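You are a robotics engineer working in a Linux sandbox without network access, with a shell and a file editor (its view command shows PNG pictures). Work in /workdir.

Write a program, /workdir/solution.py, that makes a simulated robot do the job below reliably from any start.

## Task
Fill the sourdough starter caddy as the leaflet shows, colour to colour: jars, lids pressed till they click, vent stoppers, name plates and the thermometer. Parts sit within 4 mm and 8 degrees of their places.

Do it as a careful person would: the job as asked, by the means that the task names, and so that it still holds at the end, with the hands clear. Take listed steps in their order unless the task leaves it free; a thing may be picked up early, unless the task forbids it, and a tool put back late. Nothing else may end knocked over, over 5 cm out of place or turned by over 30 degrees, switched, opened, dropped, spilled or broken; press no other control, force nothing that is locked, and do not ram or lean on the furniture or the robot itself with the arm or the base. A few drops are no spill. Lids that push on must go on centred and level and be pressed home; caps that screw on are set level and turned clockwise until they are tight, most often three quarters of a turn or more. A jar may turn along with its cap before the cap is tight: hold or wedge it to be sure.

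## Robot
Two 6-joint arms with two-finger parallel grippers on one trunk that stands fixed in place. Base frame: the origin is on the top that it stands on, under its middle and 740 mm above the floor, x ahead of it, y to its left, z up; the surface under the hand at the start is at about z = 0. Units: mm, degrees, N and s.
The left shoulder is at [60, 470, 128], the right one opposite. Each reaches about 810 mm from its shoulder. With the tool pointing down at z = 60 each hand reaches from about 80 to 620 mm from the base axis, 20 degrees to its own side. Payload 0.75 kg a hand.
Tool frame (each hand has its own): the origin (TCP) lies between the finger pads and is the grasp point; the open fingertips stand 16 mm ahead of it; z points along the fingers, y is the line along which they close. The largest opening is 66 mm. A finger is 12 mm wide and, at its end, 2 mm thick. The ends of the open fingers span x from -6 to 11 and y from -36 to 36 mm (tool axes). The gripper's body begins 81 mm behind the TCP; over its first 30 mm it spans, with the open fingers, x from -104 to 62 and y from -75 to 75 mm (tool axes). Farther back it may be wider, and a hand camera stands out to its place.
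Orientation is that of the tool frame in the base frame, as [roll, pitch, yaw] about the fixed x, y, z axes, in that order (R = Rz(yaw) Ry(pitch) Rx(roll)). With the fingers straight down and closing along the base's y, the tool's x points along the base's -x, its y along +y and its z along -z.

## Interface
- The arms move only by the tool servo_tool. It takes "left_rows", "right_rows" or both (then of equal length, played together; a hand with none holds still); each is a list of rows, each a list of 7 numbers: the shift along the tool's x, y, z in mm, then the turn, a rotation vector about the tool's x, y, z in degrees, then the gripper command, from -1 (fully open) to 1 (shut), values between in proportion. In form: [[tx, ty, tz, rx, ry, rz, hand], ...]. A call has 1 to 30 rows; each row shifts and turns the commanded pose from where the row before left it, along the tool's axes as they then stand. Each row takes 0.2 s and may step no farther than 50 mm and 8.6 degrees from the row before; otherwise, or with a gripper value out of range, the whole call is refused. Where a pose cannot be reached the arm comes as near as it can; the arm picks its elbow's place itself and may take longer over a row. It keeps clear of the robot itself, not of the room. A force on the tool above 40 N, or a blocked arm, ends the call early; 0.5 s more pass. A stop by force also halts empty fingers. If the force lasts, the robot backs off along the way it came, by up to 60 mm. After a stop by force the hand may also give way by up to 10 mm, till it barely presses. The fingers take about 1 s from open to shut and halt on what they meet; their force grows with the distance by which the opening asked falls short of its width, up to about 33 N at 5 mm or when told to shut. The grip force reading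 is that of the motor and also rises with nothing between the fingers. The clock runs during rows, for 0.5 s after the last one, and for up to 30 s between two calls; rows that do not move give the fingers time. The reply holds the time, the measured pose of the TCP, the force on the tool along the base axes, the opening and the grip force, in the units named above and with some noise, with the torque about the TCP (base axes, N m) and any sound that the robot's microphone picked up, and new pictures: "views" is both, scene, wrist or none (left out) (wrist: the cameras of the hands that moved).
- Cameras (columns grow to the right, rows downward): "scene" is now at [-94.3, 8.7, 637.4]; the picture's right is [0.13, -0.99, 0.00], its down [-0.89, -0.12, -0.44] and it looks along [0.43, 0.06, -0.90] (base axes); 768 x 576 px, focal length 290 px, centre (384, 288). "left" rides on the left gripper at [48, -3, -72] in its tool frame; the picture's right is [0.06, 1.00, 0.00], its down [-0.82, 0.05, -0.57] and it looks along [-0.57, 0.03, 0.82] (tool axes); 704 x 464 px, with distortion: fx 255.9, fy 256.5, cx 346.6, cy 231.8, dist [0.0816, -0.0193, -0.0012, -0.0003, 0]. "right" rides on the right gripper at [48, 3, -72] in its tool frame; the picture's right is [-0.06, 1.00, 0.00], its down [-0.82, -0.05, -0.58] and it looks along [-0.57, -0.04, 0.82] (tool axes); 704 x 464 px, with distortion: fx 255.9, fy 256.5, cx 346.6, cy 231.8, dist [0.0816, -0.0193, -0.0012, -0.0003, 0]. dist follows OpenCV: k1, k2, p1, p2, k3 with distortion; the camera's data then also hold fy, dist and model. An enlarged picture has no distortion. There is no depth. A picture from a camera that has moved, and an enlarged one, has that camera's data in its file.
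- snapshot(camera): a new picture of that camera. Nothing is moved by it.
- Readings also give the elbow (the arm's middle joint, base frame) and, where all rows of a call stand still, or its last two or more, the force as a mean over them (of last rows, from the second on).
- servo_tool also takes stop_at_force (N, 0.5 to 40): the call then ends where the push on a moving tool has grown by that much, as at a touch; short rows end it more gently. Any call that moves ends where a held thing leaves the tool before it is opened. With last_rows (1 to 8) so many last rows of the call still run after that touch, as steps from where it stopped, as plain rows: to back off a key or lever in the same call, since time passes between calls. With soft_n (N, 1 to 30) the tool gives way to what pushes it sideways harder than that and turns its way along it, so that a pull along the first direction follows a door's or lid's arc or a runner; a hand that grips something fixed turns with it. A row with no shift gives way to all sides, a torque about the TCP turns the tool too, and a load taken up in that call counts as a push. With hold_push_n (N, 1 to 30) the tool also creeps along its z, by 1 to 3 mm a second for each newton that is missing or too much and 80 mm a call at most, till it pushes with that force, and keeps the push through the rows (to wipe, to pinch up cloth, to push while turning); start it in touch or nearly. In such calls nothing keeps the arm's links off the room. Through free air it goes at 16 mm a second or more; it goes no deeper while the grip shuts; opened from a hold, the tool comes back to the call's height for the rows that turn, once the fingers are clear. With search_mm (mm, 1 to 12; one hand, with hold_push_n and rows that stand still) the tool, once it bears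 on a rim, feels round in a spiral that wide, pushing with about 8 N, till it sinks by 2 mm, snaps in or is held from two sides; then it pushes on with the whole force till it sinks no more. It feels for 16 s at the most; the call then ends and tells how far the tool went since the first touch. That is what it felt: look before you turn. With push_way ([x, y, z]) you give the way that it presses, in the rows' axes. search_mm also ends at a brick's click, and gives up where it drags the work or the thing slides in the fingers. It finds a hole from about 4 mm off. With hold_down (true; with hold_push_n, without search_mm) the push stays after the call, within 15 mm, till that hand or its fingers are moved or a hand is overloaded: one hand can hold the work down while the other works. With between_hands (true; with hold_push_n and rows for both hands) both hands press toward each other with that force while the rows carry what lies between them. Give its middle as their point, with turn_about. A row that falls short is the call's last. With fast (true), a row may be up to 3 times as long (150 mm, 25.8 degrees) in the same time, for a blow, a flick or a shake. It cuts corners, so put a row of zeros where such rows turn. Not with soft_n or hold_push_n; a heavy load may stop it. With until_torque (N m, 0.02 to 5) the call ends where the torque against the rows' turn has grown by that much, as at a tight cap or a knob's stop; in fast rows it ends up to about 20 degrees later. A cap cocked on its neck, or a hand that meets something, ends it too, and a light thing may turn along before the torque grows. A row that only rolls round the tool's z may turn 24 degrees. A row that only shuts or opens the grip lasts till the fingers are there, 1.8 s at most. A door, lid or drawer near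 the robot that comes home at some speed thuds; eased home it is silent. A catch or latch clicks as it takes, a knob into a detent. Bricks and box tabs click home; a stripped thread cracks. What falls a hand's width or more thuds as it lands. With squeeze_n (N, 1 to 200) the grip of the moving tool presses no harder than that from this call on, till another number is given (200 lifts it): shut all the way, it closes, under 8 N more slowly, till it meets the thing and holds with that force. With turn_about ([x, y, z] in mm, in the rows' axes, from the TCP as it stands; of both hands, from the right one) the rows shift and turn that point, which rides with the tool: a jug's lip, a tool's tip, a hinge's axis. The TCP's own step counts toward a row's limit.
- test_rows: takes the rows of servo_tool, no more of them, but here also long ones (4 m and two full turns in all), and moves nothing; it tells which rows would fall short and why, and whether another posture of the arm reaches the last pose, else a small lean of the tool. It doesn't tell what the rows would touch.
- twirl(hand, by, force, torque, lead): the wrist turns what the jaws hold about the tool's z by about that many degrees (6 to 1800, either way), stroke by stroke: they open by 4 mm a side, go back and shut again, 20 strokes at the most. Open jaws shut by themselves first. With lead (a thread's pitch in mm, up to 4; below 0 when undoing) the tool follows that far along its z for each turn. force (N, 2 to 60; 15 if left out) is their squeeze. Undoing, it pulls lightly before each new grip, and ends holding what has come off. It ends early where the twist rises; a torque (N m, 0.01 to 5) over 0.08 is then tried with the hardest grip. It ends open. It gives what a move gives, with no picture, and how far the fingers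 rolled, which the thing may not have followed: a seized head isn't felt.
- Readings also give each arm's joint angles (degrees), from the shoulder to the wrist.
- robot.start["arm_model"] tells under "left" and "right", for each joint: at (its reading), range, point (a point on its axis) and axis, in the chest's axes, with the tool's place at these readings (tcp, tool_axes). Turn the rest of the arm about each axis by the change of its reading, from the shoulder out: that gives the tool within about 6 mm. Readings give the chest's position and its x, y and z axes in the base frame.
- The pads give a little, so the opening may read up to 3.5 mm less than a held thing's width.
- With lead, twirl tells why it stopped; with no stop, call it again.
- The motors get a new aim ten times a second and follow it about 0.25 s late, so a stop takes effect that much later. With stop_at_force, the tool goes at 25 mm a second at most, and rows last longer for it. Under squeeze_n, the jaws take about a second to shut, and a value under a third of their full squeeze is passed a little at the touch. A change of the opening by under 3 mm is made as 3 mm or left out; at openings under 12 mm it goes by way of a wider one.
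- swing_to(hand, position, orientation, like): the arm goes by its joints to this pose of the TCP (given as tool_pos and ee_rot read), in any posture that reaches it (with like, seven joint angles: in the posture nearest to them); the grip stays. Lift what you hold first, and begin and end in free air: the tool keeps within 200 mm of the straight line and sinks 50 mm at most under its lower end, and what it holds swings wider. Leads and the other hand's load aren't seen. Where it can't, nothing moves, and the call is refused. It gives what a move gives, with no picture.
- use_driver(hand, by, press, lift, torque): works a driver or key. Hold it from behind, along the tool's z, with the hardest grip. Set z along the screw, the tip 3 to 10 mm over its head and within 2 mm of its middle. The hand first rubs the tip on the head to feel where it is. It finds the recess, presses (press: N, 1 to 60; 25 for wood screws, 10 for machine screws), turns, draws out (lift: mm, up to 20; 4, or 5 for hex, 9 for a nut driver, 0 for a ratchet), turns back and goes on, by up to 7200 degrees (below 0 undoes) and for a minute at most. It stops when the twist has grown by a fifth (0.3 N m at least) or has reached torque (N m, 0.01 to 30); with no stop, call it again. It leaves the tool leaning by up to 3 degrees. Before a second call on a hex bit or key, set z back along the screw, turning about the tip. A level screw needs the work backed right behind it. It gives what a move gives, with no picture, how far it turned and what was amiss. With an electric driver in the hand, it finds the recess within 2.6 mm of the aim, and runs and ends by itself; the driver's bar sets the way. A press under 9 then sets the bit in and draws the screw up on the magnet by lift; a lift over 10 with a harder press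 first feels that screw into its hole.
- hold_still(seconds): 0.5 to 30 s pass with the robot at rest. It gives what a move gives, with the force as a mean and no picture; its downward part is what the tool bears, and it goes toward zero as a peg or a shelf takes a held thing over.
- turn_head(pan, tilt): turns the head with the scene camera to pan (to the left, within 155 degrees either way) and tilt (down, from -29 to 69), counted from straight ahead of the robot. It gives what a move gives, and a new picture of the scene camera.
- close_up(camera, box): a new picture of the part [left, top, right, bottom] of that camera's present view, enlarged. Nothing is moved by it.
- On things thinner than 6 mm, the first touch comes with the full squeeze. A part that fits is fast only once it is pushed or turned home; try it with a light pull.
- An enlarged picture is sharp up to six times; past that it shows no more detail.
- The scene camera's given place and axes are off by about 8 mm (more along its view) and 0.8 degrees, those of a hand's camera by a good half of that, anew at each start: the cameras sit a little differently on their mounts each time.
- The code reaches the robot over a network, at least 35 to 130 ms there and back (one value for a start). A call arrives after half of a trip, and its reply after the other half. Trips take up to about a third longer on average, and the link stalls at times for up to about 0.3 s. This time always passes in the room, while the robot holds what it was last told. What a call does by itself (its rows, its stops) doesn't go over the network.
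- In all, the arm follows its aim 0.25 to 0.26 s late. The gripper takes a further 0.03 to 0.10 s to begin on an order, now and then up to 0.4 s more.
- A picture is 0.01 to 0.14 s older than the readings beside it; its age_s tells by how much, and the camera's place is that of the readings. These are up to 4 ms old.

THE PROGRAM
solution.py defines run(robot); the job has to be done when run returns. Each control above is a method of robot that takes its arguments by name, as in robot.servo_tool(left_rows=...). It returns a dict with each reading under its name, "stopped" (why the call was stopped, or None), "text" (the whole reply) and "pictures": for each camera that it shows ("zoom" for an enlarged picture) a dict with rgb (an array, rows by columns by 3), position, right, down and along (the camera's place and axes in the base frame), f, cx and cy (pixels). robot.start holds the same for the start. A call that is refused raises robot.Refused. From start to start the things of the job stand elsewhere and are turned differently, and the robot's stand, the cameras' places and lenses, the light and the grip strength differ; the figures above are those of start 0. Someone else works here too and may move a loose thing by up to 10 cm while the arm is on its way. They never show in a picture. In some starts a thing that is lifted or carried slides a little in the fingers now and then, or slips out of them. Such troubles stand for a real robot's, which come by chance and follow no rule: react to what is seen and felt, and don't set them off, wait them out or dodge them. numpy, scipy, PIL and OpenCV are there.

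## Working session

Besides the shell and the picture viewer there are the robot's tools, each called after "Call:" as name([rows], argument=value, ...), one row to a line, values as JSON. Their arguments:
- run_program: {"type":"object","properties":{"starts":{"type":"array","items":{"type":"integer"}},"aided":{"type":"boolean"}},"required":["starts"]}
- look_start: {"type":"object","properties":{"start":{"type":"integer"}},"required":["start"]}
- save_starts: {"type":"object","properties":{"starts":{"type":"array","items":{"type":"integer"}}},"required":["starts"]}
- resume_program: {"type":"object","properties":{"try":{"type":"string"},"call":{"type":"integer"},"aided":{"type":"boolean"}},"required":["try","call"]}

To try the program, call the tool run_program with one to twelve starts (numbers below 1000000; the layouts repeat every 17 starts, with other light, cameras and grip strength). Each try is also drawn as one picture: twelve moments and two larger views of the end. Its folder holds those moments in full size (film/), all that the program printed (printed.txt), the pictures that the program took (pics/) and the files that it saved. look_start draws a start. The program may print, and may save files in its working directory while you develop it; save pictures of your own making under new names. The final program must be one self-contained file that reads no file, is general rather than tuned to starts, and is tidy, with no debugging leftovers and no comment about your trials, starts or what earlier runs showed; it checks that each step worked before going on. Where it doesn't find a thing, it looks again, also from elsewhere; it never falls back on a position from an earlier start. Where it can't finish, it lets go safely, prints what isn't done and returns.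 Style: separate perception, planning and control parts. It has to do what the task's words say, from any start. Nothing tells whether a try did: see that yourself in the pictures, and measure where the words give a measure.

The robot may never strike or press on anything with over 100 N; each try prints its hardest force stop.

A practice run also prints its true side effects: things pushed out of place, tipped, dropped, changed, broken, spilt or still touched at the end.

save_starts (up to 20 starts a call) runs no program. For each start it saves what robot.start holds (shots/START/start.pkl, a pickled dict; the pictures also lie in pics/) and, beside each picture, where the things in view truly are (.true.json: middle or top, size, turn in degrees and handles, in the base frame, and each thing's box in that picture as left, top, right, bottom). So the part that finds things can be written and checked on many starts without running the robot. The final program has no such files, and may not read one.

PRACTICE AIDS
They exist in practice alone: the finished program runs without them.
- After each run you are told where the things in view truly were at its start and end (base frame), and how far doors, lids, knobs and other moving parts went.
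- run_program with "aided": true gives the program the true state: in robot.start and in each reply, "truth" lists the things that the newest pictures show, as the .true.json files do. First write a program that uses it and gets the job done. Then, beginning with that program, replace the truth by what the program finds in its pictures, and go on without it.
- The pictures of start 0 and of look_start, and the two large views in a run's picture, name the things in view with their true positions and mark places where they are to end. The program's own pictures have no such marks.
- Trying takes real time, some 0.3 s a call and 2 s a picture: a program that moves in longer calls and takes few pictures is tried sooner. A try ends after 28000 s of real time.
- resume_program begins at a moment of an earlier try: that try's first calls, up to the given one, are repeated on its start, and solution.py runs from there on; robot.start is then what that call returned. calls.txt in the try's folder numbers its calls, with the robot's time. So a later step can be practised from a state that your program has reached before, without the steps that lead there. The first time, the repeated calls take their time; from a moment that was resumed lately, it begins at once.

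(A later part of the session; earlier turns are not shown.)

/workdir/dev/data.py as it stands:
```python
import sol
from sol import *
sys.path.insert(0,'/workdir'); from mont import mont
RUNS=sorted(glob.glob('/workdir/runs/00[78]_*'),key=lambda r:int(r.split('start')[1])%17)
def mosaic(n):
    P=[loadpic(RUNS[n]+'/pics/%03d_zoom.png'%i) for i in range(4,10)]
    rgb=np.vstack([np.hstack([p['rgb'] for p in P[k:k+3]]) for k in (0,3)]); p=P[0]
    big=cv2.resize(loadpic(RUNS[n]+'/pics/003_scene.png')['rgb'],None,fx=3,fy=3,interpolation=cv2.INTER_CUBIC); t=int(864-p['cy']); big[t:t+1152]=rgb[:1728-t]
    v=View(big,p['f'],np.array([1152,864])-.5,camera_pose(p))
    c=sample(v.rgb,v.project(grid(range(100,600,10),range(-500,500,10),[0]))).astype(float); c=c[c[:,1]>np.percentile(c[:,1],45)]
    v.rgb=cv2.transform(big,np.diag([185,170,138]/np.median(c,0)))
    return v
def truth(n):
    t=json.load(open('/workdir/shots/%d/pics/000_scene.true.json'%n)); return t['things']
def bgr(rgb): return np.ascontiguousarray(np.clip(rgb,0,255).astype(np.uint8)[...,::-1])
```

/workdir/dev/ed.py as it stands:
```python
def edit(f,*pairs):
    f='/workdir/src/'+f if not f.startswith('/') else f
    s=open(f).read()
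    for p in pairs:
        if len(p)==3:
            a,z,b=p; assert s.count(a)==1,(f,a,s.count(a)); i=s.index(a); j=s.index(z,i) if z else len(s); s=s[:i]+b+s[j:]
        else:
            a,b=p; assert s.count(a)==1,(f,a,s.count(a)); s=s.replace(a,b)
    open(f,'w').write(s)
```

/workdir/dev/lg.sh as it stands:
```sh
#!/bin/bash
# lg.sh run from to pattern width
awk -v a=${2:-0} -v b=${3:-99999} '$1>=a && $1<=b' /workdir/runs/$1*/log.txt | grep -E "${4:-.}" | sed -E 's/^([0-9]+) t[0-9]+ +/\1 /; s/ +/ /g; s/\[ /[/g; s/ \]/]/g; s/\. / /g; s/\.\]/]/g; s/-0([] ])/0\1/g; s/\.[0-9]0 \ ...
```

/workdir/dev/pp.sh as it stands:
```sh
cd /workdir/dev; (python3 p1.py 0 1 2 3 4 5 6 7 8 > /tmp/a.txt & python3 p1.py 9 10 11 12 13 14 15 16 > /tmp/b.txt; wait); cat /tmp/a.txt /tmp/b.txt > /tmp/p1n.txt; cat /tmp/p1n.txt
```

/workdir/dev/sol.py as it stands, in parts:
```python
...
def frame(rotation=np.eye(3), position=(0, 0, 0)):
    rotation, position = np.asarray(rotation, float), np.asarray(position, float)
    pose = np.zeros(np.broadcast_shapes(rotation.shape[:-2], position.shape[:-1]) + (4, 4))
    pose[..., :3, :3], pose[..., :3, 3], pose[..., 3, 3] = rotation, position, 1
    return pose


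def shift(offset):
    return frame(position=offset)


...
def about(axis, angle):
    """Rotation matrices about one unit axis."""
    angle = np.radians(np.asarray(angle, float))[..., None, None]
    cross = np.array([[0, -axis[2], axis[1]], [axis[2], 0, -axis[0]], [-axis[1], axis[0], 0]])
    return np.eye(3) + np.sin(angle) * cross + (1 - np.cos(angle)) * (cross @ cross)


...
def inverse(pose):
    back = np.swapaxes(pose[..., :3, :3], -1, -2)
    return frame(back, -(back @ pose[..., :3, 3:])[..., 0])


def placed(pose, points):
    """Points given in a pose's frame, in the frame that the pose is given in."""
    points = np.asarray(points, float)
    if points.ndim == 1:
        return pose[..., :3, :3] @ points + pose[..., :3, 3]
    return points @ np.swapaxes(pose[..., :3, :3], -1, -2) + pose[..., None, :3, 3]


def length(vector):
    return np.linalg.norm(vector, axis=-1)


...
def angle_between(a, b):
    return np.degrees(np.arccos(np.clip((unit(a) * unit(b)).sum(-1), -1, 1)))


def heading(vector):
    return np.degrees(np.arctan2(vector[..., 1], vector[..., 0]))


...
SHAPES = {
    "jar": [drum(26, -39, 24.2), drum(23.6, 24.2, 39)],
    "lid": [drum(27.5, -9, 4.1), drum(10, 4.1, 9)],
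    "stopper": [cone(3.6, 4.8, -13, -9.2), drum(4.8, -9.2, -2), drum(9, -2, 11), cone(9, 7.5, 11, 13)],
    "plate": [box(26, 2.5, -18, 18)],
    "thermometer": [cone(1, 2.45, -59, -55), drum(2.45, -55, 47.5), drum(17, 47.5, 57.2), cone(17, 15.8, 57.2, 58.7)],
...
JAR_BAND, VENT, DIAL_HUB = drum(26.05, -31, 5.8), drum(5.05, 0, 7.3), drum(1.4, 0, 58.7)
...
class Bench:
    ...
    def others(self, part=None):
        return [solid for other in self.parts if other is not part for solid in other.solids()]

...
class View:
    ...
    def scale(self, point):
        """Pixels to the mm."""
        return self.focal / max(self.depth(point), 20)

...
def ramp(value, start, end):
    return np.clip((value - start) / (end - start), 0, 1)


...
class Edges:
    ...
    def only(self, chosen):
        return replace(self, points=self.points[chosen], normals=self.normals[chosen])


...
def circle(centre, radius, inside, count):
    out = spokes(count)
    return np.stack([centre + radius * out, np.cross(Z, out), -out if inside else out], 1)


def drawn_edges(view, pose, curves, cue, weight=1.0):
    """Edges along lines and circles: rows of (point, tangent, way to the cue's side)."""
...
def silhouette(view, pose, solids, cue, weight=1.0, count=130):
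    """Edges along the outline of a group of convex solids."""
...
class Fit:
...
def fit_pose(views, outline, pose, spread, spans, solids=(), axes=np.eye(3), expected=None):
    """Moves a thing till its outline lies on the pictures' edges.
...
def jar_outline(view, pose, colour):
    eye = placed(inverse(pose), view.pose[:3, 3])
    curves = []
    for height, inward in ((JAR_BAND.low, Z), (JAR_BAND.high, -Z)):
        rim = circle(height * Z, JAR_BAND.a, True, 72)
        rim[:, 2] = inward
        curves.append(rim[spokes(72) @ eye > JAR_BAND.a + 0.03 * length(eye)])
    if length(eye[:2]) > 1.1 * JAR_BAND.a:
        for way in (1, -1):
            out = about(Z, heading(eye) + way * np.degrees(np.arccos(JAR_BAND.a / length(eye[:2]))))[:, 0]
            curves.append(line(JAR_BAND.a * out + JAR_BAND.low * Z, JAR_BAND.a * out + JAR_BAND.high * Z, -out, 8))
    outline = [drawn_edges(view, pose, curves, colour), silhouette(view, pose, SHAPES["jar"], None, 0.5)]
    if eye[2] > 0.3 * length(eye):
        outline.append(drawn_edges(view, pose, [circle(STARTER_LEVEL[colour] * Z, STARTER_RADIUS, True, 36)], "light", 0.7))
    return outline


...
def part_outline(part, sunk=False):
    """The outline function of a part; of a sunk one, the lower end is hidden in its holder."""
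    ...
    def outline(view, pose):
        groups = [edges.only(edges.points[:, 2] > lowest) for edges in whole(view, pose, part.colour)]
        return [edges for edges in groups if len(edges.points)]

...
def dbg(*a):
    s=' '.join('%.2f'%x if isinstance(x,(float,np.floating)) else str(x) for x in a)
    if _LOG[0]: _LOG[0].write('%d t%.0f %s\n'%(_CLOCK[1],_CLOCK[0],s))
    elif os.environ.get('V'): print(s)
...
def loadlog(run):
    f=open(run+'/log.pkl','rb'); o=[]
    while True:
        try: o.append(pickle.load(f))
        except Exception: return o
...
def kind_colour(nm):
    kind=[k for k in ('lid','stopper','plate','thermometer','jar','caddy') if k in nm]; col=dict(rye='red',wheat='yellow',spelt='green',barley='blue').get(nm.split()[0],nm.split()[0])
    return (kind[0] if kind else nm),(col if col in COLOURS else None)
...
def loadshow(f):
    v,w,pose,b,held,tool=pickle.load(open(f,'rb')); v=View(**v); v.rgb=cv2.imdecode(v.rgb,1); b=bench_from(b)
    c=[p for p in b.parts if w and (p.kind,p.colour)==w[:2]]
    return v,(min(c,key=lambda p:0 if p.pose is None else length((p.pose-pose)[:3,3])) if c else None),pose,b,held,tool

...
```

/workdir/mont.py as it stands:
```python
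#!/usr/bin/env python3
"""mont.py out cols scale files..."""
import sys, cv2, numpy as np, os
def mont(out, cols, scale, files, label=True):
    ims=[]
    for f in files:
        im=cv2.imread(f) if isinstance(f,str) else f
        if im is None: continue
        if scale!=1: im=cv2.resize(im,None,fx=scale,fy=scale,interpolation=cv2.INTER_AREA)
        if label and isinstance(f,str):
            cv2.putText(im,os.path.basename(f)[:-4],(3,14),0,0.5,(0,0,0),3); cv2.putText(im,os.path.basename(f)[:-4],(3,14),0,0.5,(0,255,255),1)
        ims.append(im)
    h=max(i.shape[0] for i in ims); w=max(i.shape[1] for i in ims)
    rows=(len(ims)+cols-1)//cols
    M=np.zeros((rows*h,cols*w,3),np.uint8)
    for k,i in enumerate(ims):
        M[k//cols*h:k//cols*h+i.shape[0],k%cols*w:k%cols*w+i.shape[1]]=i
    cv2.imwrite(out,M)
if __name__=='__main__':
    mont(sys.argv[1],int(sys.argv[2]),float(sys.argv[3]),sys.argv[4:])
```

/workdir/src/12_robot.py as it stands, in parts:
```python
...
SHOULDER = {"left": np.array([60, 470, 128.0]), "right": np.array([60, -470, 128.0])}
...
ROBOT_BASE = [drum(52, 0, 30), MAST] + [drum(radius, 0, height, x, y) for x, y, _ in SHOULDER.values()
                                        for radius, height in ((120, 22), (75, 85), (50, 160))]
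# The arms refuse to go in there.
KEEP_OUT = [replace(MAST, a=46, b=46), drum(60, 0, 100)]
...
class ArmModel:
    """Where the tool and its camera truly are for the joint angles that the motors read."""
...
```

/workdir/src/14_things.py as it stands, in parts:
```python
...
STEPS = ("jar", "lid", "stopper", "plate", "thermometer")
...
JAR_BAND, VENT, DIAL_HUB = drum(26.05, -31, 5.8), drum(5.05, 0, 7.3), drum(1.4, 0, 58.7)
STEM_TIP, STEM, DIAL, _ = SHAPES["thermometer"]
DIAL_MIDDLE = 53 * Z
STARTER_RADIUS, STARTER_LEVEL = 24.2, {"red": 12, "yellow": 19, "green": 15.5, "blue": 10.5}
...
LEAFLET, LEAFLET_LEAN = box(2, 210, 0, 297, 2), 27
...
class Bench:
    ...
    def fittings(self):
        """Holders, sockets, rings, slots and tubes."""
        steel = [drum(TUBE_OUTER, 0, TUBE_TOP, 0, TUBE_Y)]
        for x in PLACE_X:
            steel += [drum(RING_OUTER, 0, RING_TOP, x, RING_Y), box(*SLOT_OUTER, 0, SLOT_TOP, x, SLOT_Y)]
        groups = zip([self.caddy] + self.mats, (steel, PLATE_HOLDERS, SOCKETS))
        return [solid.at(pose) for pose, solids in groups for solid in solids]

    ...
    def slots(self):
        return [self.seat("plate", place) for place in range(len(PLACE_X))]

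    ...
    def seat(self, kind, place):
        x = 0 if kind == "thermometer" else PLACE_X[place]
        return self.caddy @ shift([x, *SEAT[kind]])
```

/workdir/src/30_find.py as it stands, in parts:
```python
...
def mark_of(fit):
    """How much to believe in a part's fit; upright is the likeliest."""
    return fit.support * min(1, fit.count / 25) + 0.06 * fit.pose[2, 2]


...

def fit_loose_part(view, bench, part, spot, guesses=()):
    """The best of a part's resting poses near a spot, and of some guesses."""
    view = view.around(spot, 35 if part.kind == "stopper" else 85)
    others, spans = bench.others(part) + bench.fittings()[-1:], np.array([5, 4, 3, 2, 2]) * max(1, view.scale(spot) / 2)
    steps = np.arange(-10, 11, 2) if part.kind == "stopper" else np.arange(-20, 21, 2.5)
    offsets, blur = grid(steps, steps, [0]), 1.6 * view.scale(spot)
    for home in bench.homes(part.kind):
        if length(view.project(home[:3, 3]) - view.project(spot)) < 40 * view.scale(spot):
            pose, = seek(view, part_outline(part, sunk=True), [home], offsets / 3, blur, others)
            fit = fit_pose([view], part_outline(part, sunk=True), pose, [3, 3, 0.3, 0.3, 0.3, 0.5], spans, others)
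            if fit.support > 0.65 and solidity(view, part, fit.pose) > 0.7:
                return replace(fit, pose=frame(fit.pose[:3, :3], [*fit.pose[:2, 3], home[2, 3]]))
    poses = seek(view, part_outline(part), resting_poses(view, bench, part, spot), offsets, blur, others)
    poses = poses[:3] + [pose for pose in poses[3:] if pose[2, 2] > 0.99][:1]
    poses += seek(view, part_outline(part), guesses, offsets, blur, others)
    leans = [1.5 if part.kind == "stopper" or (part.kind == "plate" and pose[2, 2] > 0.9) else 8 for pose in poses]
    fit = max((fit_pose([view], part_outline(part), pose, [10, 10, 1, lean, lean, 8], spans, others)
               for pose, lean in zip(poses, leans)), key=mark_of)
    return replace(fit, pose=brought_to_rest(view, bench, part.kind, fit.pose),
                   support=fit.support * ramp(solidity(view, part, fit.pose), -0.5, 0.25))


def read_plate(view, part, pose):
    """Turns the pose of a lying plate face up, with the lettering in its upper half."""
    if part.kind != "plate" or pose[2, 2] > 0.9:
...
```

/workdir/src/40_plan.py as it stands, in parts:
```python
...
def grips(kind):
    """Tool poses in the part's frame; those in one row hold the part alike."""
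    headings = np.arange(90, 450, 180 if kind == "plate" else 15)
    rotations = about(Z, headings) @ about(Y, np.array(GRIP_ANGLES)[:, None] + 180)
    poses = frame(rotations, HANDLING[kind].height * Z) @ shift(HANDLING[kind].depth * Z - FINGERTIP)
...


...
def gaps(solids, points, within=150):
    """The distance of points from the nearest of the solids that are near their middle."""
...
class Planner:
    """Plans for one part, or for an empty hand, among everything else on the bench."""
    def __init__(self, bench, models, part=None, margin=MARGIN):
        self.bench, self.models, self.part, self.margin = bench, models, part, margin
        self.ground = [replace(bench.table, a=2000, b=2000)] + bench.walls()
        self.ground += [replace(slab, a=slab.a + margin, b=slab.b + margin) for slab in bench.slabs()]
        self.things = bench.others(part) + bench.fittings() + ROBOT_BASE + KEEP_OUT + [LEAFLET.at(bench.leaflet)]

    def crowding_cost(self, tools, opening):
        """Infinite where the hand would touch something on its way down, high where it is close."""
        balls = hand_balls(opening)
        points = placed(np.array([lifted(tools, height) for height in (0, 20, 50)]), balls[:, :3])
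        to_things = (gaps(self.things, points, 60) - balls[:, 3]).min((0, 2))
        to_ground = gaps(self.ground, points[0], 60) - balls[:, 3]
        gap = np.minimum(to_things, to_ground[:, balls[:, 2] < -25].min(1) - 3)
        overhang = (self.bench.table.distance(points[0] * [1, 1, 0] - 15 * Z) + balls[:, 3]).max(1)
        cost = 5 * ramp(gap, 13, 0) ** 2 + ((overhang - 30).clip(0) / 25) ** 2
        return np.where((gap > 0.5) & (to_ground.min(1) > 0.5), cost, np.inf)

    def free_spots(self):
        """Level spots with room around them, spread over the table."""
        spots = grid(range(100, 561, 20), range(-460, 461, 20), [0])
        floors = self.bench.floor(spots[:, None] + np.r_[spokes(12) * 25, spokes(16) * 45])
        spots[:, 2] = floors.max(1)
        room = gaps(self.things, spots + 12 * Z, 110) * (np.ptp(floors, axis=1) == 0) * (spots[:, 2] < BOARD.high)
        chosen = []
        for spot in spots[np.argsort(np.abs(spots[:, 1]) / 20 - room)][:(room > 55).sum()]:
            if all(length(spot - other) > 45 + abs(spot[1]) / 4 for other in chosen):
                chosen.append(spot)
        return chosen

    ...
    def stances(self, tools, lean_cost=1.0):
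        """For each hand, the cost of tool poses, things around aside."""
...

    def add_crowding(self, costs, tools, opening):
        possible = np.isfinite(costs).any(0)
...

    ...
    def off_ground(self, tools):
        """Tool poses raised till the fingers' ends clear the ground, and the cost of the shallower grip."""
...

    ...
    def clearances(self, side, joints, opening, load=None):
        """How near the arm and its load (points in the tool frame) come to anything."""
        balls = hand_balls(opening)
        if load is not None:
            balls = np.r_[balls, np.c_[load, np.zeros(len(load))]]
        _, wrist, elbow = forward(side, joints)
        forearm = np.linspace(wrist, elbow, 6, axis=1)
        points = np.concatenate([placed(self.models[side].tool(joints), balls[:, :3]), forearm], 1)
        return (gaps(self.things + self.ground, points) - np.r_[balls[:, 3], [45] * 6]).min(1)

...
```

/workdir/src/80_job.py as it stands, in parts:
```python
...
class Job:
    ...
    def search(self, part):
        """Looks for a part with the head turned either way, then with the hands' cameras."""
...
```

```bash
cd /workdir/dev; cat > f3.py <<'E'
from sol import *
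import re
out=[]; cache={}
for f in sorted(glob.glob('../runs/02[0-9]_*/o/*_near.pkl')):
    try: v,p,pose,b,held,tool=loadshow(f)
    except Exception as e: continue
    if p.kind!='jar' or pose[2,2]>0.5: continue
    run=f.split('/o/')[0]; c=int(f.split('/o/')[1][:4])
    if run not in cache: cache={run:loadlog(run)}
    L=cache[run]; cad=[t for t in L[0][2]['truth'] if 'caddy' in t['name']]
    T=None
    for k in range(c,-1,-1):
        t=[t for t in (L[k][2].get('truth') or []) if kind_colour(t['name'])==('jar',p.colour)]
        if t: T=np.array(t[0]['centre']); break
    W=frame(about(Z,cad[0]['yaw']),np.r_[cad[0]['centre'][:2],0])@inverse(b.caddy) if cad else np.eye(4)
    if T is not None: out.append((f,placed(inverse(W),T)))
pickle.dump(out,open('lying.pkl','wb')); print(len(out))
E
python3 f3.py; cat > f2.py <<'E'
from sol import *
mid=(JAR_BAND.low+JAR_BAND.high)/2*Z
flip=shift(mid)@frame(about(X,180))@shift(-mid)
for f,T in pickle.load(open('lying.pkl','rb')):
    v,p,pose,b,held,tool=loadshow(f); o=[]
    H=sorted((pose,pose@flip),key=lambda q:length(q[:3,3]-T))
    for g in H:
        def mouth(view,pose):
            e=silhouette(view,pose,SHAPES['jar'],None,count=260); return [e.only(e.points[:,2]>21)]
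        sc=v.scale(g[:3,3])
        fit=fit_pose([v],mouth,g,[1,1,1,1.5,1.5,1.5],np.maximum(np.array([1.5,1,.6,.4])*sc,2),b.others(p))
        o.append('%.2f/%3.0f %5.1f'%(fit.support,fit.in_sight,fit.count-.55*fit.in_sight))
    print(f[8:-9],'err %4.1f'%length(H[0][:3,3]-T),'ang %3.0f'%angle_between(v.pose[:3,3]-T,H[0][:3,2]),*o,'WRONG' if H[0] is not pose else '',sep=' | ')
E
python3 f2.py
```

```text
38
020_start102/o/0085 | err  1.2 | ang 111 | 0.98/ 50  21.5 | 0.00/  0  -0.0 | 
020_start102/o/0108 | err  1.7 | ang  39 | 1.00/  9   4.0 | 0.33/ 42  -9.1 | 
020_start104/o/0492 | err  2.0 | ang  74 | 0.81/ 58  15.1 | 0.00/  3  -1.7 | 
020_start104/o/0497 | err  1.4 | ang  55 | 0.71/ 69  11.0 | 0.35/ 55 -11.3 | 
020_start104/o/0945 | err  9.9 | ang  20 | 0.44/ 89 -10.0 | 0.55/ 38   0.1 | WRONG
020_start105/o/0085 | err  3.4 | ang  44 | 1.00/ 31  13.9 | 0.17/ 48 -18.4 | 
020_start108/o/0463 | err  3.8 | ang  53 | 1.00/  7   3.1 | 0.08/ 48 -22.4 | 
020_start110/o/0085 | err  6.3 | ang  39 | 0.95/ 19   7.5 | 0.33/ 45  -9.8 | 
020_start110/o/0587 | err  1.3 | ang  44 | 1.00/ 22   9.9 | 0.38/ 47  -7.9 | 
020_start112/o/0085 | err  2.3 | ang  51 | 0.68/ 19   2.5 | 0.30/ 46 -11.3 | 
020_start112/o/0166 | err  2.8 | ang  55 | 1.00/ 35  15.7 | 0.18/ 50 -18.5 | 
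020_start114/o/0085 | err  4.4 | ang  48 | 0.84/ 31   8.9 | 0.49/ 47  -2.9 | 
022_start137/o/0211 | err  1.5 | ang 145 | 0.91/ 43  15.3 | 0.14/  7  -2.9 | 
022_start137/o/0215 | err  1.2 | ang  43 | 1.00/ 22   9.9 | 0.16/ 45 -17.8 | 
023_start136/o/0085 | err  1.3 | ang 111 | 0.96/ 52  21.4 | 0.00/  0  -0.0 | 
023_start136/o/0108 | err  1.5 | ang  40 | 1.00/  7   3.1 | 0.33/ 43  -9.7 | WRONG
023_start136/o/0112 | err  3.0 | ang 134 | 0.94/ 52  20.4 | 0.24/ 54 -16.7 | 
023_start136/o/0115 | err  1.7 | ang  79 | 0.94/ 65  25.2 | 0.25/ 63 -18.7 | 
023_start139/o/0085 | err  1.5 | ang  44 | 0.95/ 19   7.5 | 0.30/ 46 -11.3 | 
023_start144/o/0085 | err  7.3 | ang  39 | 0.64/ 14   1.3 | 0.11/ 44 -19.2 | WRONG
023_start144/o/0089 | err  5.9 | ang 144 | 0.86/ 42  12.9 | 0.00/  1  -0.6 | 
023_start144/o/0092 | err  6.4 | ang  81 | 0.91/ 65  23.2 | 0.11/ 64 -28.2 | 
023_start146/o/0085 | err  3.1 | ang  50 | 0.97/ 30  12.5 | 0.13/ 47 -19.9 | 
023_start146/o/0120 | err  3.9 | ang  54 | 0.94/ 52  20.4 | 0.04/ 50 -25.5 | 
023_start147/o/0085 | err  3.9 | ang  46 | 0.59/ 22   0.9 | 0.04/ 46 -23.3 | 
023_start148/o/0113 | err 26.6 | ang  49 | 0.91/ 32  11.4 | 0.12/ 49 -21.0 | WRONG
023_start148/o/0117 | err 27.4 | ang 132 | 0.92/ 52  19.4 | 0.34/ 35  -7.3 | 
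023_start148/o/0121 | err 25.9 | ang  46 | 0.76/ 41   8.4 | 0.31/ 48 -11.4 | 
023_start152/o/0085 | err  2.7 | ang  43 | 0.76/ 33   6.8 | 0.46/ 48  -4.4 | 
024_start830009/o/0173 | err  0.8 | ang  49 | 0.97/ 38  16.1 | 0.37/ 51  -9.1 | 
024_start830009/o/0203 | err  0.4 | ang  76 | 0.75/ 65  13.2 | 0.12/ 60 -26.0 | 
024_start830009/o/0230 | err  0.7 | ang  94 | 0.92/ 59  21.5 | 0.19/ 69 -25.0 | 
024_start830009/o/0311 | err  0.3 | ang 100 | 1.00/ 68  30.6 | 0.23/ 60 -19.0 | 
024_start830009/o/0314 | err  0.8 | ang  41 | 1.00/  6   2.7 | 0.34/ 44  -9.2 | 
025_start800100/o/0085 | err  6.9 | ang  53 | 1.00/ 21   9.4 | 0.06/ 47 -22.9 | WRONG
025_start800100/o/0089 | err  8.4 | ang 132 | 0.87/ 46  14.7 | 0.09/ 11  -5.1 | WRONG
025_start800100/o/0243 | err  5.4 | ang 139 | 0.93/ 45  17.2 | 0.12/  8  -3.4 | 
025_start800100/o/0246 | err  1.6 | ang  77 | 0.97/ 64  26.8 | 0.00/ 42 -23.1 | 
```

```bash
cd /workdir/dev; cat > _e.py <<'E'
from ed import edit
edit('14_things.py',
("STEM_TIP, STEM, DIAL, _ =","""JAR_REVERSED = frame(about(X, 180), (JAR_BAND.low + JAR_BAND.high) * Z)       # leaves the band where it is
STEM_TIP, STEM, DIAL, _ ="""))
edit('20_vision.py',
("""        outline.append(drawn_edges(view, pose, [circle(STARTER_LEVEL[colour] * Z, STARTER_RADIUS, True, 36)], "light", 0.7))
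    return outline
""","""        starter = circle(STARTER_LEVEL[colour] * Z, STARTER_RADIUS, True, 36)
        outline.append(drawn_edges(view, pose, [starter], "light" if pose[2, 2] > 0.5 else None, 0.7))
    return outline


def mouth_outline(view, pose):
    \"\"\"The clear glass of a jar, beyond the starter.\"\"\"
    edges = silhouette(view, pose, SHAPES["jar"], None, count=260)
    return [edges.only(edges.points[:, 2] > 21)]
"""))
edit('30_find.py',
("def fit_loose_part(","""def mouth_evidence(view, pose, solids):
    \"\"\"Is above zero if the view shows a jar's glass mouth where a pose has it, and below if it shows none.\"\"\"
    spans = np.maximum(np.array([1.5, 1, 0.6, 0.4]) * view.scale(pose[:3, 3]), 2)
    fit = fit_pose([view], mouth_outline, pose, [1, 1, 1, 1.5, 1.5, 1.5], spans, solids)
    return fit.count - 0.55 * fit.in_sight


def fit_loose_part("""),
("""               for pose, lean in zip(poses, leans)), key=mark_of)
""","""               for pose, lean in zip(poses, leans)), key=mark_of)
    if part.kind == "jar" and abs(fit.pose[2, 2]) < 0.8:
        other = fit_pose([view], part_outline(part), fit.pose @ JAR_REVERSED, [10, 10, 1, 8, 8, 8], spans, others)
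        dbg('  mouth', [round(mouth_evidence(view, pose, others)) for pose in (fit.pose, other.pose)], fit.support, other.support)  #dbg
        fit = replace(max(fit, other, key=lambda way: mouth_evidence(view, way.pose, others)),
                      support=max(fit.support, other.support))
"""))
E
python3 _e.py; cd ..; ./build.sh; cd dev; cat > f4.py <<'E'
from sol import *
for f,T in pickle.load(open('lying.pkl','rb')):
    v,p,pose,b,held,tool=loadshow(f)
    spot=placed(p.pose,part_outline(p)(v,p.pose)[0].points.mean(0)); fit=fit_loose_part(v,b,p,spot,[p.pose])
    print(f[8:11],f[17:20],f[-13:-9],'%.2f'%mark_of(fit),fit.pose[:3,3]-T,end=' ; ')
E
python3 f4.py & cat s2.py; python3 s2.py > /tmp/s2.txt; wait; echo; cut -c1-200 /tmp/s2.txt | tail -22
```

```text
from data import *
def survey(v):
    b=Bench(); ms=find_mats(v,find_table(v)); L=levelling(v,ms); v.pose=L@v.pose; b.table=find_table(v); b.caddy=levelled(find_caddy(v,b.table).pose); b.mats=[levelled(L@m.pose) for m in ms]; b.leaflet=find_leaflet(v,b.table).pose
    b.colour_order=read_colour_order(v,b.leaflet); find_parts(v,b); return b
def tile(v,p,pose=None,r=55):
    w=v.around((p.pose if pose is None else pose)[:3,3],r); k=200/max(w.rgb.shape[:2])
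    im=overlay(w,p.pose,part_outline(p),k=k) if p.pose is not None else cv2.resize(bgr(w.rgb),None,fx=k,fy=k)
    return im
if __name__=='__main__':
  ims=[]; B={}
  for n in map(int,sys.argv[1:]) if sys.argv[1:] else range(17):
    v=mosaic(n); t0=time.time(); b=B[n]=survey(v)
    T=truth(n); tc=T[0]; W=frame(about(Z,tc['yaw']),np.r_[tc['centre'][:2],0])@inverse(b.caddy); o=[]; E=[]
    for t in T[1:]:
        nm=t['name']; kind=[k for k in ('lid','stopper','plate','thermometer','jar') if k in nm][0]; col=dict(rye='red',wheat='yellow',spelt='green',barley='blue').get(nm.split()[0],nm.split()[0]); col=col if col in COLOURS else None
        c=[p for p in b.parts if p.kind==kind and p.colour==col]; p=min(c,key=lambda p:1e4 if p.pose is None else length(placed(W,p.pose[:3,3])-t['centre']))
        if p.pose is None: e=np.full(3,99); dt=0
        else: e=placed(W,p.pose[:3,3])-t['centre']; dt=angle_between(p.pose[:3,2],Z)-t['tilt']
        E.append(length(e))
        if length(e)>9 or abs(dt)>7:
            o.append('%s %s %.0f%+.0f;'%(p,e.round(),t['tilt'],dt)); im=tile(v,p,inverse(W)@shift(t['centre'])); cv2.putText(im,str(n),(3,14),0,.5,(0,0,0),2); ims.append(im)
    print(n,'%.1fs'%(time.time()-t0),b.colour_order==list(COLOURS),'med %.1f'%np.median(E),[str(p) for p in b.parts if p.pose is None],*o)
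  if ims: mont('../v/a.png',9,1,ims[:45])
  if len(B)==17: pickle.dump(B,open('benches.pkl','wb'))
020 102 0085 0.99 [-0.4  1.1  0.1] ; 020 102 0108 0.85 [-1.7  0.2  0.1] ; 020 104 0492 0.92 [ 0.6 -1.2  1.3] ; 020 104 0497 0.88 [-0.6 -0.5  1. ] ; 020 104 0945 0.66 [ -0.4   0.5 -16. ] ; 020 105 0085 0.92 [ 2.8 -2.1  0.3] ; 020 108 0463 0.86 [-3.  -2.4  0.3] ; 020 110 0085 0.81 [ 5.9 -2.8 -0.2] ; 020 110 0587 0.82 [-0.1  1.2  0.5] ; 020 112 0085 0.90 [-1.8 -1.4 -0.5] ; 020 112 0166 0.85 [-2.5 -0.1  0.6] ; 020 114 0085 0.84 [ 4.3 -0.1  0.3] ; 022 137 0211 0.90 [-1.4 -0.1 -0.2] ; 022 137 0215 0.81 [0.1 0.5 0.9] ; 023 136 0085 0.98 [-0.6  1.2 -0.1] ; 023 136 0108 0.83 [-1.4  0.1 -0.2] ; 023 136 0112 0.81 [-1.7  2.5 -0.1] ; 023 136 0115 0.86 [-1.1  1.3  0.1] ; 023 139 0085 0.87 [-0.4 -1.   0.4] ; 023 144 0085 0.75 [ 6.  -3.6 -0.1] ; 023 144 0089 0.84 [5.8 1.1 0. ] ; 023 144 0092 0.85 [ 6.2 -1.5  0.2] ; 023 146 0085 0.88 [-3.1 -0.3  0.1] ; 023 146 0120 0.81 [-3.7 -1.3 -0.2] ; 023 147 0085 0.72 [ 1.7 -3.2 -0.1] ; 023 148 0113 0.76 [-24.3   8.3   0.3] ; 023 148 0117 0.66 [-23.6  13.8   1.5] ; 023 148 0121 0.87 [-24.5   8.6   0.1] ; 023 152 0085 0.75 [ 0.1 -2.2 -0. ] ; 024 830 0173 0.88 [-0.1 -0.9 -0.2] ; 024 830 0203 0.89 [-0.  -0.4 -0.2] ; 024 830 0230 0.96 [ 0.4 -0.5 -0.2] ; 024 830 0311 0.97 [ 0.   0.1 -0.3] ; 024 830 0314 0.86 [ 0.6  0.  -0.2] ; 025 800 0085 0.62 [ 4.2 -0.9  0.6] ; 025 800 0089 0.83 [ 5.6  6.6 -1. ] ; 025 800 0243 0.84 [ 4.6 -2.8  0.7] ; 025 800 0246 0.86 [ 1.6 -0.3 -0.1] ; 
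0 23.3s True med 2.1 []
1 20.7s True med 1.9 []
2 21.2s True med 4.0 []
3 23.2s True med 1.7 []
4 22.4s True med 2.4 [] stopper [  9. -13.  -4.] 0+85; blue jar [0. 0. 4.] 0+10;
5 21.0s True med 4.3 [] stopper [ 7.  2. -4.] 0+85; yellow jar [2. 9. 0.] 0+0;
6 21.9s True med 2.3 []
7 23.7s True med 3.1 []
8 22.0s True med 2.6 []
9 23.0s True med 3.9 []
10 23.1s True med 3.1 []
11 22.0s True med 2.5 [] yellow jar [2. 9. 1.] 90-1;
12 21.0s True med 2.3 []
13 24.7s True med 1.1 []
14 21.0s True med 2.4 [] stopper [ 5. -4. -4.] 0+85;
15 22.2s True med 3.4 [] blue jar [2. 3. 5.] 0+14;
16 19.3s True med 2.6 []
```

```bash
cd /workdir/dev; K=plate python3 p1.py 14; cat > _t.py <<'E'
from data import *
B=pickle.load(open('benches.pkl','rb')); M={s:ArmModel(s,np.eye(4)) for s in SHOULDER}
for n in range(17):
    b=B[n]
    for kind in STEPS[:3]:
        for i,p in enumerate([p for p in b.parts if p.kind==kind]): p.pose=b.seat(kind,i); p.place=i
    o=[]
    for i,p in enumerate([p for p in b.parts if p.kind=='plate']):
        pl=Planner(b,M,p); r=[]
        takes,sh=pl.off_ground(p.pose@grips('plate')); c=pl.stances(takes); pl.add_crowding(c,takes,66)
        T=b.seat('plate',i)@grips('plate'); d=pl.stances(T); pl.add_crowding(d,T,60)
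        o.append('%3.0f take %2d (%4.1f) put %2d (%4.1f)'%(length((p.pose[:3,3]-SHOULDER['left'])[:2]),np.isfinite(c).sum(),c.min(),np.isfinite(d).sum(),d.min()))
    print(n,' | '.join(o))
E
python3 _t.py
```

```text
14 3s p0 8:L0 | [-53.  14.  94.  -0.  72.   4.] | p1 8:L0 | [-64.  15.  93.   0.  72.  -7.] | p2 8:L0 | [-74.  18.  88.   0.  74. -18.] | p3 inf:
0 219 take 10 ( 1.1) put 18 ( 1.3) | 273 take 14 ( 1.1) put 18 ( 1.3) | 219 take 10 ( 1.1) put 18 ( 1.3) | 273 take 13 ( 1.1) put 17 ( 1.3)
1 251 take 28 ( 1.1) put 18 ( 1.3) | 262 take 13 ( 1.1) put 20 ( 1.3) | 208 take 10 ( 1.1) put 19 ( 1.3) | 298 take 29 ( 1.1) put 16 ( 1.9)
2 196 take 17 ( 1.1) put 18 ( 1.3) | 198 take  8 ( 1.1) put 17 ( 1.3) | 144 take  6 ( 1.6) put 17 ( 1.3) | 239 take 28 ( 1.1) put 16 ( 1.3)
3 201 take  8 ( 1.1) put 18 ( 1.3) | 272 take 23 ( 1.1) put 18 ( 1.3) | 220 take 15 ( 1.1) put 30 ( 1.3) | 256 take 10 ( 1.1) put 36 ( 1.3)
4 267 take 29 ( 1.1) put 29 ( 1.3) | 249 take 21 ( 1.1) put 36 ( 1.3) | 200 take 15 ( 1.1) put 30 ( 1.3) | 305 take 29 ( 1.1) put 18 ( 1.3)
5 240 take 17 ( 1.1) put 18 ( 1.3) | 284 take 10 ( 1.1) put 18 ( 1.3) | 229 take 10 ( 1.1) put 17 ( 1.3) | 293 take 21 ( 1.1) put 17 ( 1.3)
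6 272 take 29 ( 1.1) put  6 ( 1.3) | 219 take 24 ( 1.1) put 15 ( 1.3) | 183 take 14 ( 1.4) put 19 ( 1.3) | 298 take 29 ( 1.1) put 18 ( 1.3)
7 307 take 29 ( 1.1) put 14 ( 1.3) | 251 take 29 ( 1.1) put 17 ( 1.3) | 217 take 25 ( 1.1) put 17 ( 1.3) | 332 take 29 ( 1.1) put 18 ( 1.3)
8 252 take 29 ( 1.1) put 27 ( 1.3) | 216 take 20 ( 1.1) put 34 ( 1.3) | 173 take 12 ( 1.4) put 35 ( 1.3) | 284 take 29 ( 1.1) put 18 ( 1.3)
9 145 take  6 ( 1.7) put  5 ( 2.0) | 190 take  8 ( 1.1) put 19 ( 1.8) | 136 take  5 ( 1.8) put 26 ( 1.6) | 197 take 11 ( 1.1) put 22 ( 1.4)
10 351 take 29 ( 1.1) put 10 ( 2.8) | 334 take 29 ( 1.1) put 20 ( 1.4) | 286 take 29 ( 1.1) put 26 ( 1.4) | 391 take 28 ( 1.1) put 19 ( 1.6)
11 157 take  8 ( 1.4) put 18 ( 1.3) | 224 take 13 ( 1.0) put 18 ( 1.3) | 173 take 11 ( 1.3) put 26 ( 1.3) | 212 take  9 ( 1.1) put 36 ( 1.3)
12 134 take  6 ( 1.7) put 18 ( 1.3) | 219 take 18 ( 1.1) put 18 ( 1.3) | 173 take 12 ( 1.4) put 32 ( 1.3) | 190 take  8 ( 1.1) put 36 ( 1.3)
13 344 take 29 ( 1.1) put 36 ( 1.3) | 280 take 29 ( 1.1) put 30 ( 1.3) | 251 take 29 ( 1.1) put 18 ( 1.3) | 366 take 29 ( 1.1) put 18 ( 1.3)
14 221 take 19 ( 1.1) put  6 ( 1.3) | 246 take 10 ( 1.1) put  7 ( 1.3) | 191 take  8 ( 1.1) put 21 ( 1.3) | 270 take 24 ( 1.1) put  0 ( inf)
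15 269 take 29 ( 1.1) put 26 ( 1.3) | 249 take 21 ( 1.1) put 20 ( 1.3) | 201 take 15 ( 1.1) put 34 ( 1.3) | 307 take 29 ( 1.1) put 18 ( 1.3)
16 173 take 10 ( 1.3) put 18 ( 1.3) | 220 take  9 ( 1.1) put 35 ( 1.3) | 166 take  8 ( 1.4) put 36 ( 1.3) | 225 take 12 ( 1.1) put 26 ( 1.3)
```

```bash
cd /workdir/dev; cat > _e.py <<'E'
from ed import edit
edit('12_robot.py',("# The arms refuse to go in there.","# The arms may refuse to go in there."))
edit('40_plan.py',
("bench.fittings() + ROBOT_BASE + KEEP_OUT + [LEAFLET","bench.fittings() + ROBOT_BASE + [LEAFLET"),
("""        cost = 5 * ramp(gap, 13, 0) ** 2 + ((overhang - 30).clip(0) / 25) ** 2
""","""        intrusion = (balls[:, 3] - gaps(KEEP_OUT, points, 60)).max((0, 2))
        cost = 5 * ramp(gap, 13, 0) ** 2 + ((overhang - 30).clip(0) / 25) ** 2 + ((intrusion + 13).clip(0) / 5) ** 2
"""),
("room = gaps(self.things, spots + 12 * Z, 110)","room = gaps(self.things + KEEP_OUT, spots + 12 * Z, 110)"),
("return (gaps(self.things + self.ground, points) - np.r_","return (gaps(self.things + self.ground + KEEP_OUT, points) - np.r_"))
E
python3 _e.py; cd ..; ./build.sh; bash dev/pp.sh; cd dev; python3 - <<'E'
from data import *
B=pickle.load(open('benches.pkl','rb')); b=B[14]; print([s[:3,3] for s in b.slots()], heading(b.caddy[:3,0]))
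E
```

```text
0 10s j0 24:L-105>L40 | l0 13:R32 | l2 10:R24 | s1 13:R-24 | s2 12:R-24 | s3 12:R-24 | t0 17:R105>R80
1 10s l3 11:R24 | p0 12:L8 | p2 11:L0 | p3 22:L24>R-8 | t0 13:R64
2 11s l0 13:R32 | l1 10:R24 | s0 15:R40 | s1 12:R-24 | s2 11:R16 | p2 13:L8 | t0 17:R64
3 13s j2 15:L48 | l0 14:R16>L0 | l1 14:R-16>L0 | s0 15:L40 | s1 17:R-16>L0 | s2 18:L64
4 14s l0 11:R24 | l3 15:R40 | s0 14:R-24 | s1 16:R56 | s2 27:R-105>L56 | p2 20:L0>R0 | p3 20:L0>R0
5 11s l0 12:R24 | l1 11:R24 | s0 14:R-24 | s1 39:R-135>R56 | s2 13:R-24 | s3 15:R40
6 10s j2 13:L40 | l2 12:R32 | p0 22:L0>R-8 | p1 11:L0 | p2 16:L8 | p3 22:L0>R-16 | t0 13:R80
7 11s p0 21:L0>R-8 | p1 21:L0>R-8 | p2 21:L0>R-8 | p3 21:L0>R-8
8 11s j3 20:L48>R0 | l0 11:R24 | s0 14:R-24 | p2 15:L8 | p3 20:L0>R0
9 19s l0 12:R24 | l1 11:L24 | l2 14:R8>L0 | l3 13:R0>L0 | s0 15:R-32 | s2 15:R40 | p0 23:L24>R-8 | p2 21:L8 | t0 14:R90>L80
10 15s j0 17:L56 | j1 16:L56 | j3 11:L32 | p0 13:L48 | p1 14:L-24 | p2 11:L-16 | t0 22:R105>R80
11 10s j1 15:L48 | l0 13:R0>L0 | l1 13:R8>L0 | s0 12:L-24 | s2 15:R-32 | s3 15:L40
12 12s j3 17:L56 | l0 15:R24>L0 | s0 17:R0>L0 | s1 17:R0>L0 | s2 13:R-24 | s3 16:R56 | p0 15:L8 | p2 12:L8
13 10s j2 12:L0>R0 | p1 14:L48 | p2 20:L0>R0 | p3 20:L0>R0
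14 7s l0 12:R24 | s0 14:R-24 | s3 16:R64 | p3 21:L8
15 6s l0 11:R24 | s0 12:R-24 | p3 20:L0>R0
16 10s j0 14:L56 | j1 16:L48 | j3 12:L-8>R0 | l0 12:L24 | s0 15:R40 | s1 10:R-16 | p3 20:L0>R0
[array([309.9, 140.4,  42. ]), array([243.1,  96.5,  42. ]), array([176.2,  52.5,  42. ]), array([109.4,   8.5,  42. ])] -146.64566904217338
```

```bash
cd /workdir; dev/lg.sh 025_start820111 470 592 'plan|put|in hand|caddy|poised|lower|height|gripped' 140 | head -24; echo; dev/lg.sh 025_start820104 1067 1185 'plan|put|in hand|caddy|poised|lower|height|gripped' 140 | head -24
```

```text
471 in hand 0.97 57 [0.1 0 0 0 1 -0.1] w 16.40 T[-0.4 -0.5 3] tilt 1/6
472 caddy 0.60 14 [-1 1.6 0.1 0 0 0]
478 poised [0.8 0.2 -4.7] 1.00
482 lower 4.7/1N p4.1 4.2/10N p4.1 [0.4 -0.2 4 0.5 0.3 0.1]
484 in hand 1.00 59 [0 0 -0.1 0 -0.4 0] w 16.40 T[0.3 -0.8 3.8] tilt 0/6
484 height [0.3 0 4.7 0.3 0.1 0]
486 in hand 0.98 58 [-0.1 0 0.1 0 0.2 0] w 16.40 T[0 -0.3 2.9] tilt 0/7
487 caddy 0.65 14 [-0.9 2 -0.1 0 0 0]
489 poised [0.3 0.3 -0.2] 1.60
492 lower 5.5/-1N 4.6/0N p4.2 [-0.6 -0.5 4.1 0.5 0.1 0.3]
494 in hand 1.00 58 [0 0 -0.1 0 -0.3 0] w 16.40 T[0.5 -1.3 2.9] tilt 0/6
494 height [0.4 -0.9 6 0.2 -0.1 0]
496 in hand 0.97 57 [0 0 0 0 0.9 -0.1] w 16.40 T[-0.1 -0.9 4] tilt 1/7
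497 caddy 0.70 15 [-0.9 1.8 0 0 0 0]
500 poised [0.4 0.4 0.8] 2.50
503 lower 4.9/-1N 4.7/6N p4.8 [0.8 -0.2 4.6 0.8 0.3 0.3]
505 in hand 1.00 59 [0 0 0 0 -0.7 0] w 16.40 T[0.5 -0.6 3.1] tilt 0/6
505 height [0.3 0.9 5.2 0.2 0 0]
507 in hand 0.97 57 [0 0 0 0 0.5 0] w 16.40 T[-0.4 -1 3.8] tilt 0/7
508 caddy 0.70 18 [-0.6 1.1 -1.6 0.1 0 0]
514 poised [1.1 0.4 -4.8] 1.30
516 lower 6.2/8N p6.2 [1.2 1.4 6.1 0.9 0.1 -0.2]
518 in hand 1.00 59 [0 0 0 0 -0.6 0] w 16.40 T[0 -1 3.2] tilt 0/6
518 height [0.5 1.2 6.7 0.3 -0.1 0]

1067 plan stopper 20.25 [(1, [354.0, -29.0], 'R', 80)]
1075 gripped 16.50 33.60 5.20
1078 in hand 1.00 32 [0.1 -0.1 -0.5 0 0.2 0.2] w 16.50 T[0.7 -0.1 0.9] tilt 90/90
1078 put 10.64 True
1080 in hand 0.67 26 [-0.1 0 0.3 0 0.5 0] w 16.50 T[0.2 -0.7 0.5] tilt 1/1
1081 caddy 0.91 47 [0.5 -0.6 1.3 0.1 0 0]
1083 in hand 0.74 29 [0.1 0 -0.2 0 0 0] w 16.50 T[0.9 -0.2 1.5] tilt 0/1
1084 caddy 0.69 19 [-3.4 4.5 1.5 0 0 0]
1087 poised [-0.3 0.9 -0.6] 4.80
1089 lower 10.4/8N p10.3 [-0.2 0.9 10.2 0.9 -0.1 0]
1091 in hand 0.90 36 [0 0 0 0 0.1 0] w 16.50 T[0.6 -0.2 1] tilt 1/1
1091 height [-0.1 1 10.5 1.1 -0.2 0]
1093 in hand 0.62 24 [0 0 0.1 0 0 0] w 16.50 T[0.7 -0.3 0.7] tilt 0/1
1094 caddy 0.59 19 [-2.2 3.4 1.4 0 0 -0.1]
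1097 poised [1.4 0.8 -0.4] 4.00
1099 lower 10.5/8N p10.5 [1.8 1.2 10.4 0.9 -0.1 -0.1]
1101 in hand 0.85 34 [0 0 -0.1 0 0 0] w 16.50 T[1 -0.1 1.1] tilt 1/0
1101 height [2 1.1 10.7 1 0 0]
1103 in hand 0.72 29 [0 0 0 0 -0.2 0] w 16.50 T[1 -0.4 1.4] tilt 0/1
1104 caddy 0.73 22 [-2.4 4.2 1.5 0 0 -0.1]
1107 poised [0.1 0.5 -0.6] 6.70
1109 lower 10.6/8N p10.5 [0 0.2 10.4 0.9 -0.1 0.2]
1111 in hand 0.87 35 [0 0 0 0 0.1 0] w 16.50 T[0.7 -0.3 1.2] tilt 1/0
1111 height [0 1.2 10.7 1.1 -0.1 0]
```

```bash
cd /workdir; A=runs/025_start820111/o; B=runs/025_start820104/o; python3 mont.py v/a.png 3 0.75 $A/0471_held.jpg $A/0472_caddy.jpg $A/0484_held.jpg $B/1081_caddy.jpg $B/1084_caddy.jpg $B/1091_held.jpg; dev/lg.sh 025_start820111 440 471 'plan|put|in hand|caddy|gripped|near|second' 140
```

```text
440 nearby 0.87 [-0.9 2.3 0.4 0.1 0.5 -0.9]
442 second look 0 [1.4 -0.1 2 0.2 0.9 -0.6] T[-0.4 0.3 2.4] tilt 87/90
445 gripped 16.40 30.80 4.10
448 in hand 0.32 13 [0.6 -0.1 0.2 0 -0.6 0] w 16.40 T[0 0.6 2.7] tilt 87/89
448 put 6.87 True
451 in hand 0.98 59 [0.9 -0.1 -0.2 0 1.7 0] w 16.40 T[0 -0.6 2.5] tilt 2/3
452 caddy 0.56 21 [-0.7 1.8 -2.1 0.1 0 0]
454 in hand 0.97 56 [0.2 0 -0.4 -0.1 1.2 -0.1] w 16.40 T[-0.5 -1.2 3.4] tilt 1/5
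455 caddy 0.65 14 [-0.5 2.4 0.2 0 0 0]
469 in hand 1.00 59 [0.1 0 -0.2 0 -0.1 0] w 16.40 T[-0.3 -0.7 3.6] tilt 0/6
471 in hand 0.97 57 [0.1 0 0 0 1 -0.1] w 16.40 T[-0.4 -0.5 3] tilt 1/6
```

View /workdir/v/a.png

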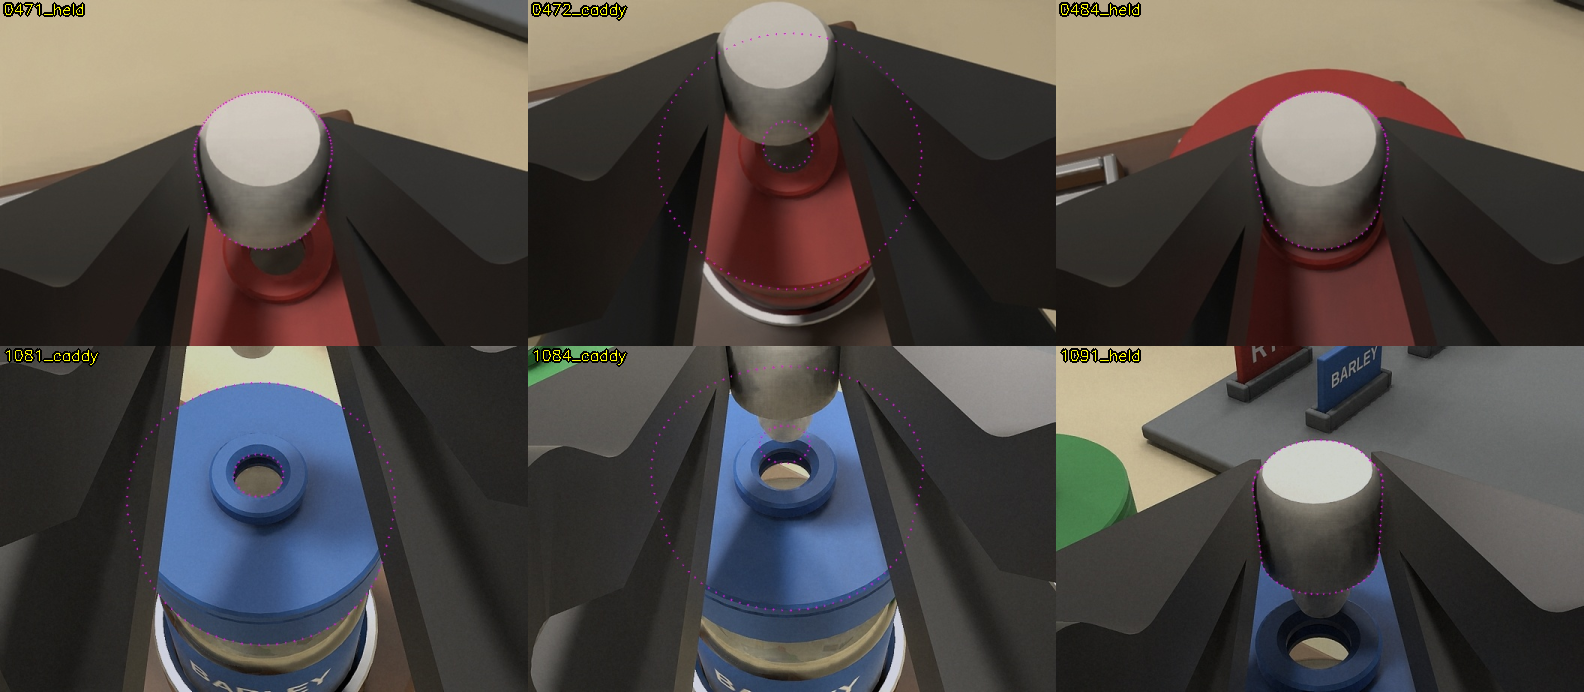

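```bash
cd /workdir/dev; cat > _t.py <<'E'
import glob,re,numpy as np,collections
S=collections.defaultdict(list)
for f in sorted(glob.glob('../runs/02[2-5]_*/log.txt')):
    kind=None; first=None
    for l in open(f):
        if ' TASK ' in l or 'PRACTISE ' in l: kind=[k for k in ('jar','lid','stopper','plate','thermometer') if k in l][0]
        if re.search(r' put ',l): first=None; n=0
        m=re.search(r'\d   caddy ([\d.]+) ([\d.]+) \[(.*)\]',l)
        if m:
            v=(float(m[1]),float(m[2]),np.array(m[3].split(),float))
            if first is None: first=v
            else:
                n+=1
                if n==1: S[kind].append((first[0],first[1],v[0],v[1],np.linalg.norm((v[2]-first[2])[:2])))
np.set_printoptions(precision=2,suppress=True,linewidth=200)
for k,v in S.items():
    v=np.array(v); print(k,len(v)); print(np.percentile(v,[0,10,50,90,100],axis=0).T)
v=np.array(S['stopper']); print(v[np.argsort(v[:,3])][:16])
E
python3 _t.py
```

```text
jar 101
[[  0.     0.78   0.87   0.95   1.  ]
 [  0.    69.    99.   181.   280.2 ]
 [  0.56   0.69   0.81   0.91   0.98]
 [ 23.    54.    81.   142.   215.  ]
 [  0.14   0.22   0.45   1.     5.4 ]]
lid 100
[[  0.65   0.76   0.84   0.92   1.  ]
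 [ 30.    54.9  100.5  148.5  185.  ]
 [  0.63   0.72   0.82   0.89   1.  ]
 [ 31.    55.    90.   142.3  176.  ]
 [  0.1    0.14   0.5    0.93   1.81]]
stopper 100
[[  0.51   0.68   0.89   0.98   1.  ]
 [ 18.3   25.07  77.8  101.83 110.8 ]
 [  0.41   0.68   0.88   1.     1.  ]
 [ 11.5   20.05  64.05  92.57 106.8 ]
 [  0.     0.14   0.41   0.86   6.42]]
plate 108
[[  0.55   0.81   0.89   0.94   1.  ]
 [ 54.8   65.79 100.5  159.44 192.  ]
 [  0.33   0.71   0.85   0.93   0.99]
 [ 27.    44.52  74.   113.63 144.  ]
 [  0.     0.2    0.36   0.97   5.56]]
thermometer 27
[[ 0.96  1.    1.    1.    1.  ]
 [41.   48.   48.   48.   48.  ]
 [ 0.44  0.55  1.    1.    1.  ]
 [21.   24.6  48.   48.   48.  ]
 [ 0.1   0.14  0.45  0.89  2.16]]
[[ 0.59 24.5   0.41 11.5   0.98]
 [ 0.59 23.5   0.49 12.7   0.63]
 [ 0.51 18.3   0.6  13.2   2.06]
 [ 0.54 21.1   0.55 14.4   0.64]
 [ 0.56 21.1   0.65 14.7   0.63]
 [ 0.61 23.8   0.56 15.4   0.73]
 [ 0.67 24.8   0.68 15.4   0.45]
 [ 0.69 25.9   0.74 17.    0.3 ]
 [ 0.91 47.1   0.69 19.5   6.42]
 [ 0.72 25.1   1.   19.6   0.58]
 [ 0.6  22.5   0.71 20.1   0.54]
 [ 0.68 23.8   0.92 22.1   0.58]
 [ 0.87 33.8   1.   24.8   0.1 ]
 [ 0.96 46.8   0.88 25.9   0.86]
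 [ 0.9  34.8   0.91 26.6   0.1 ]
 [ 0.74 63.8   0.55 38.    0.67]]
```

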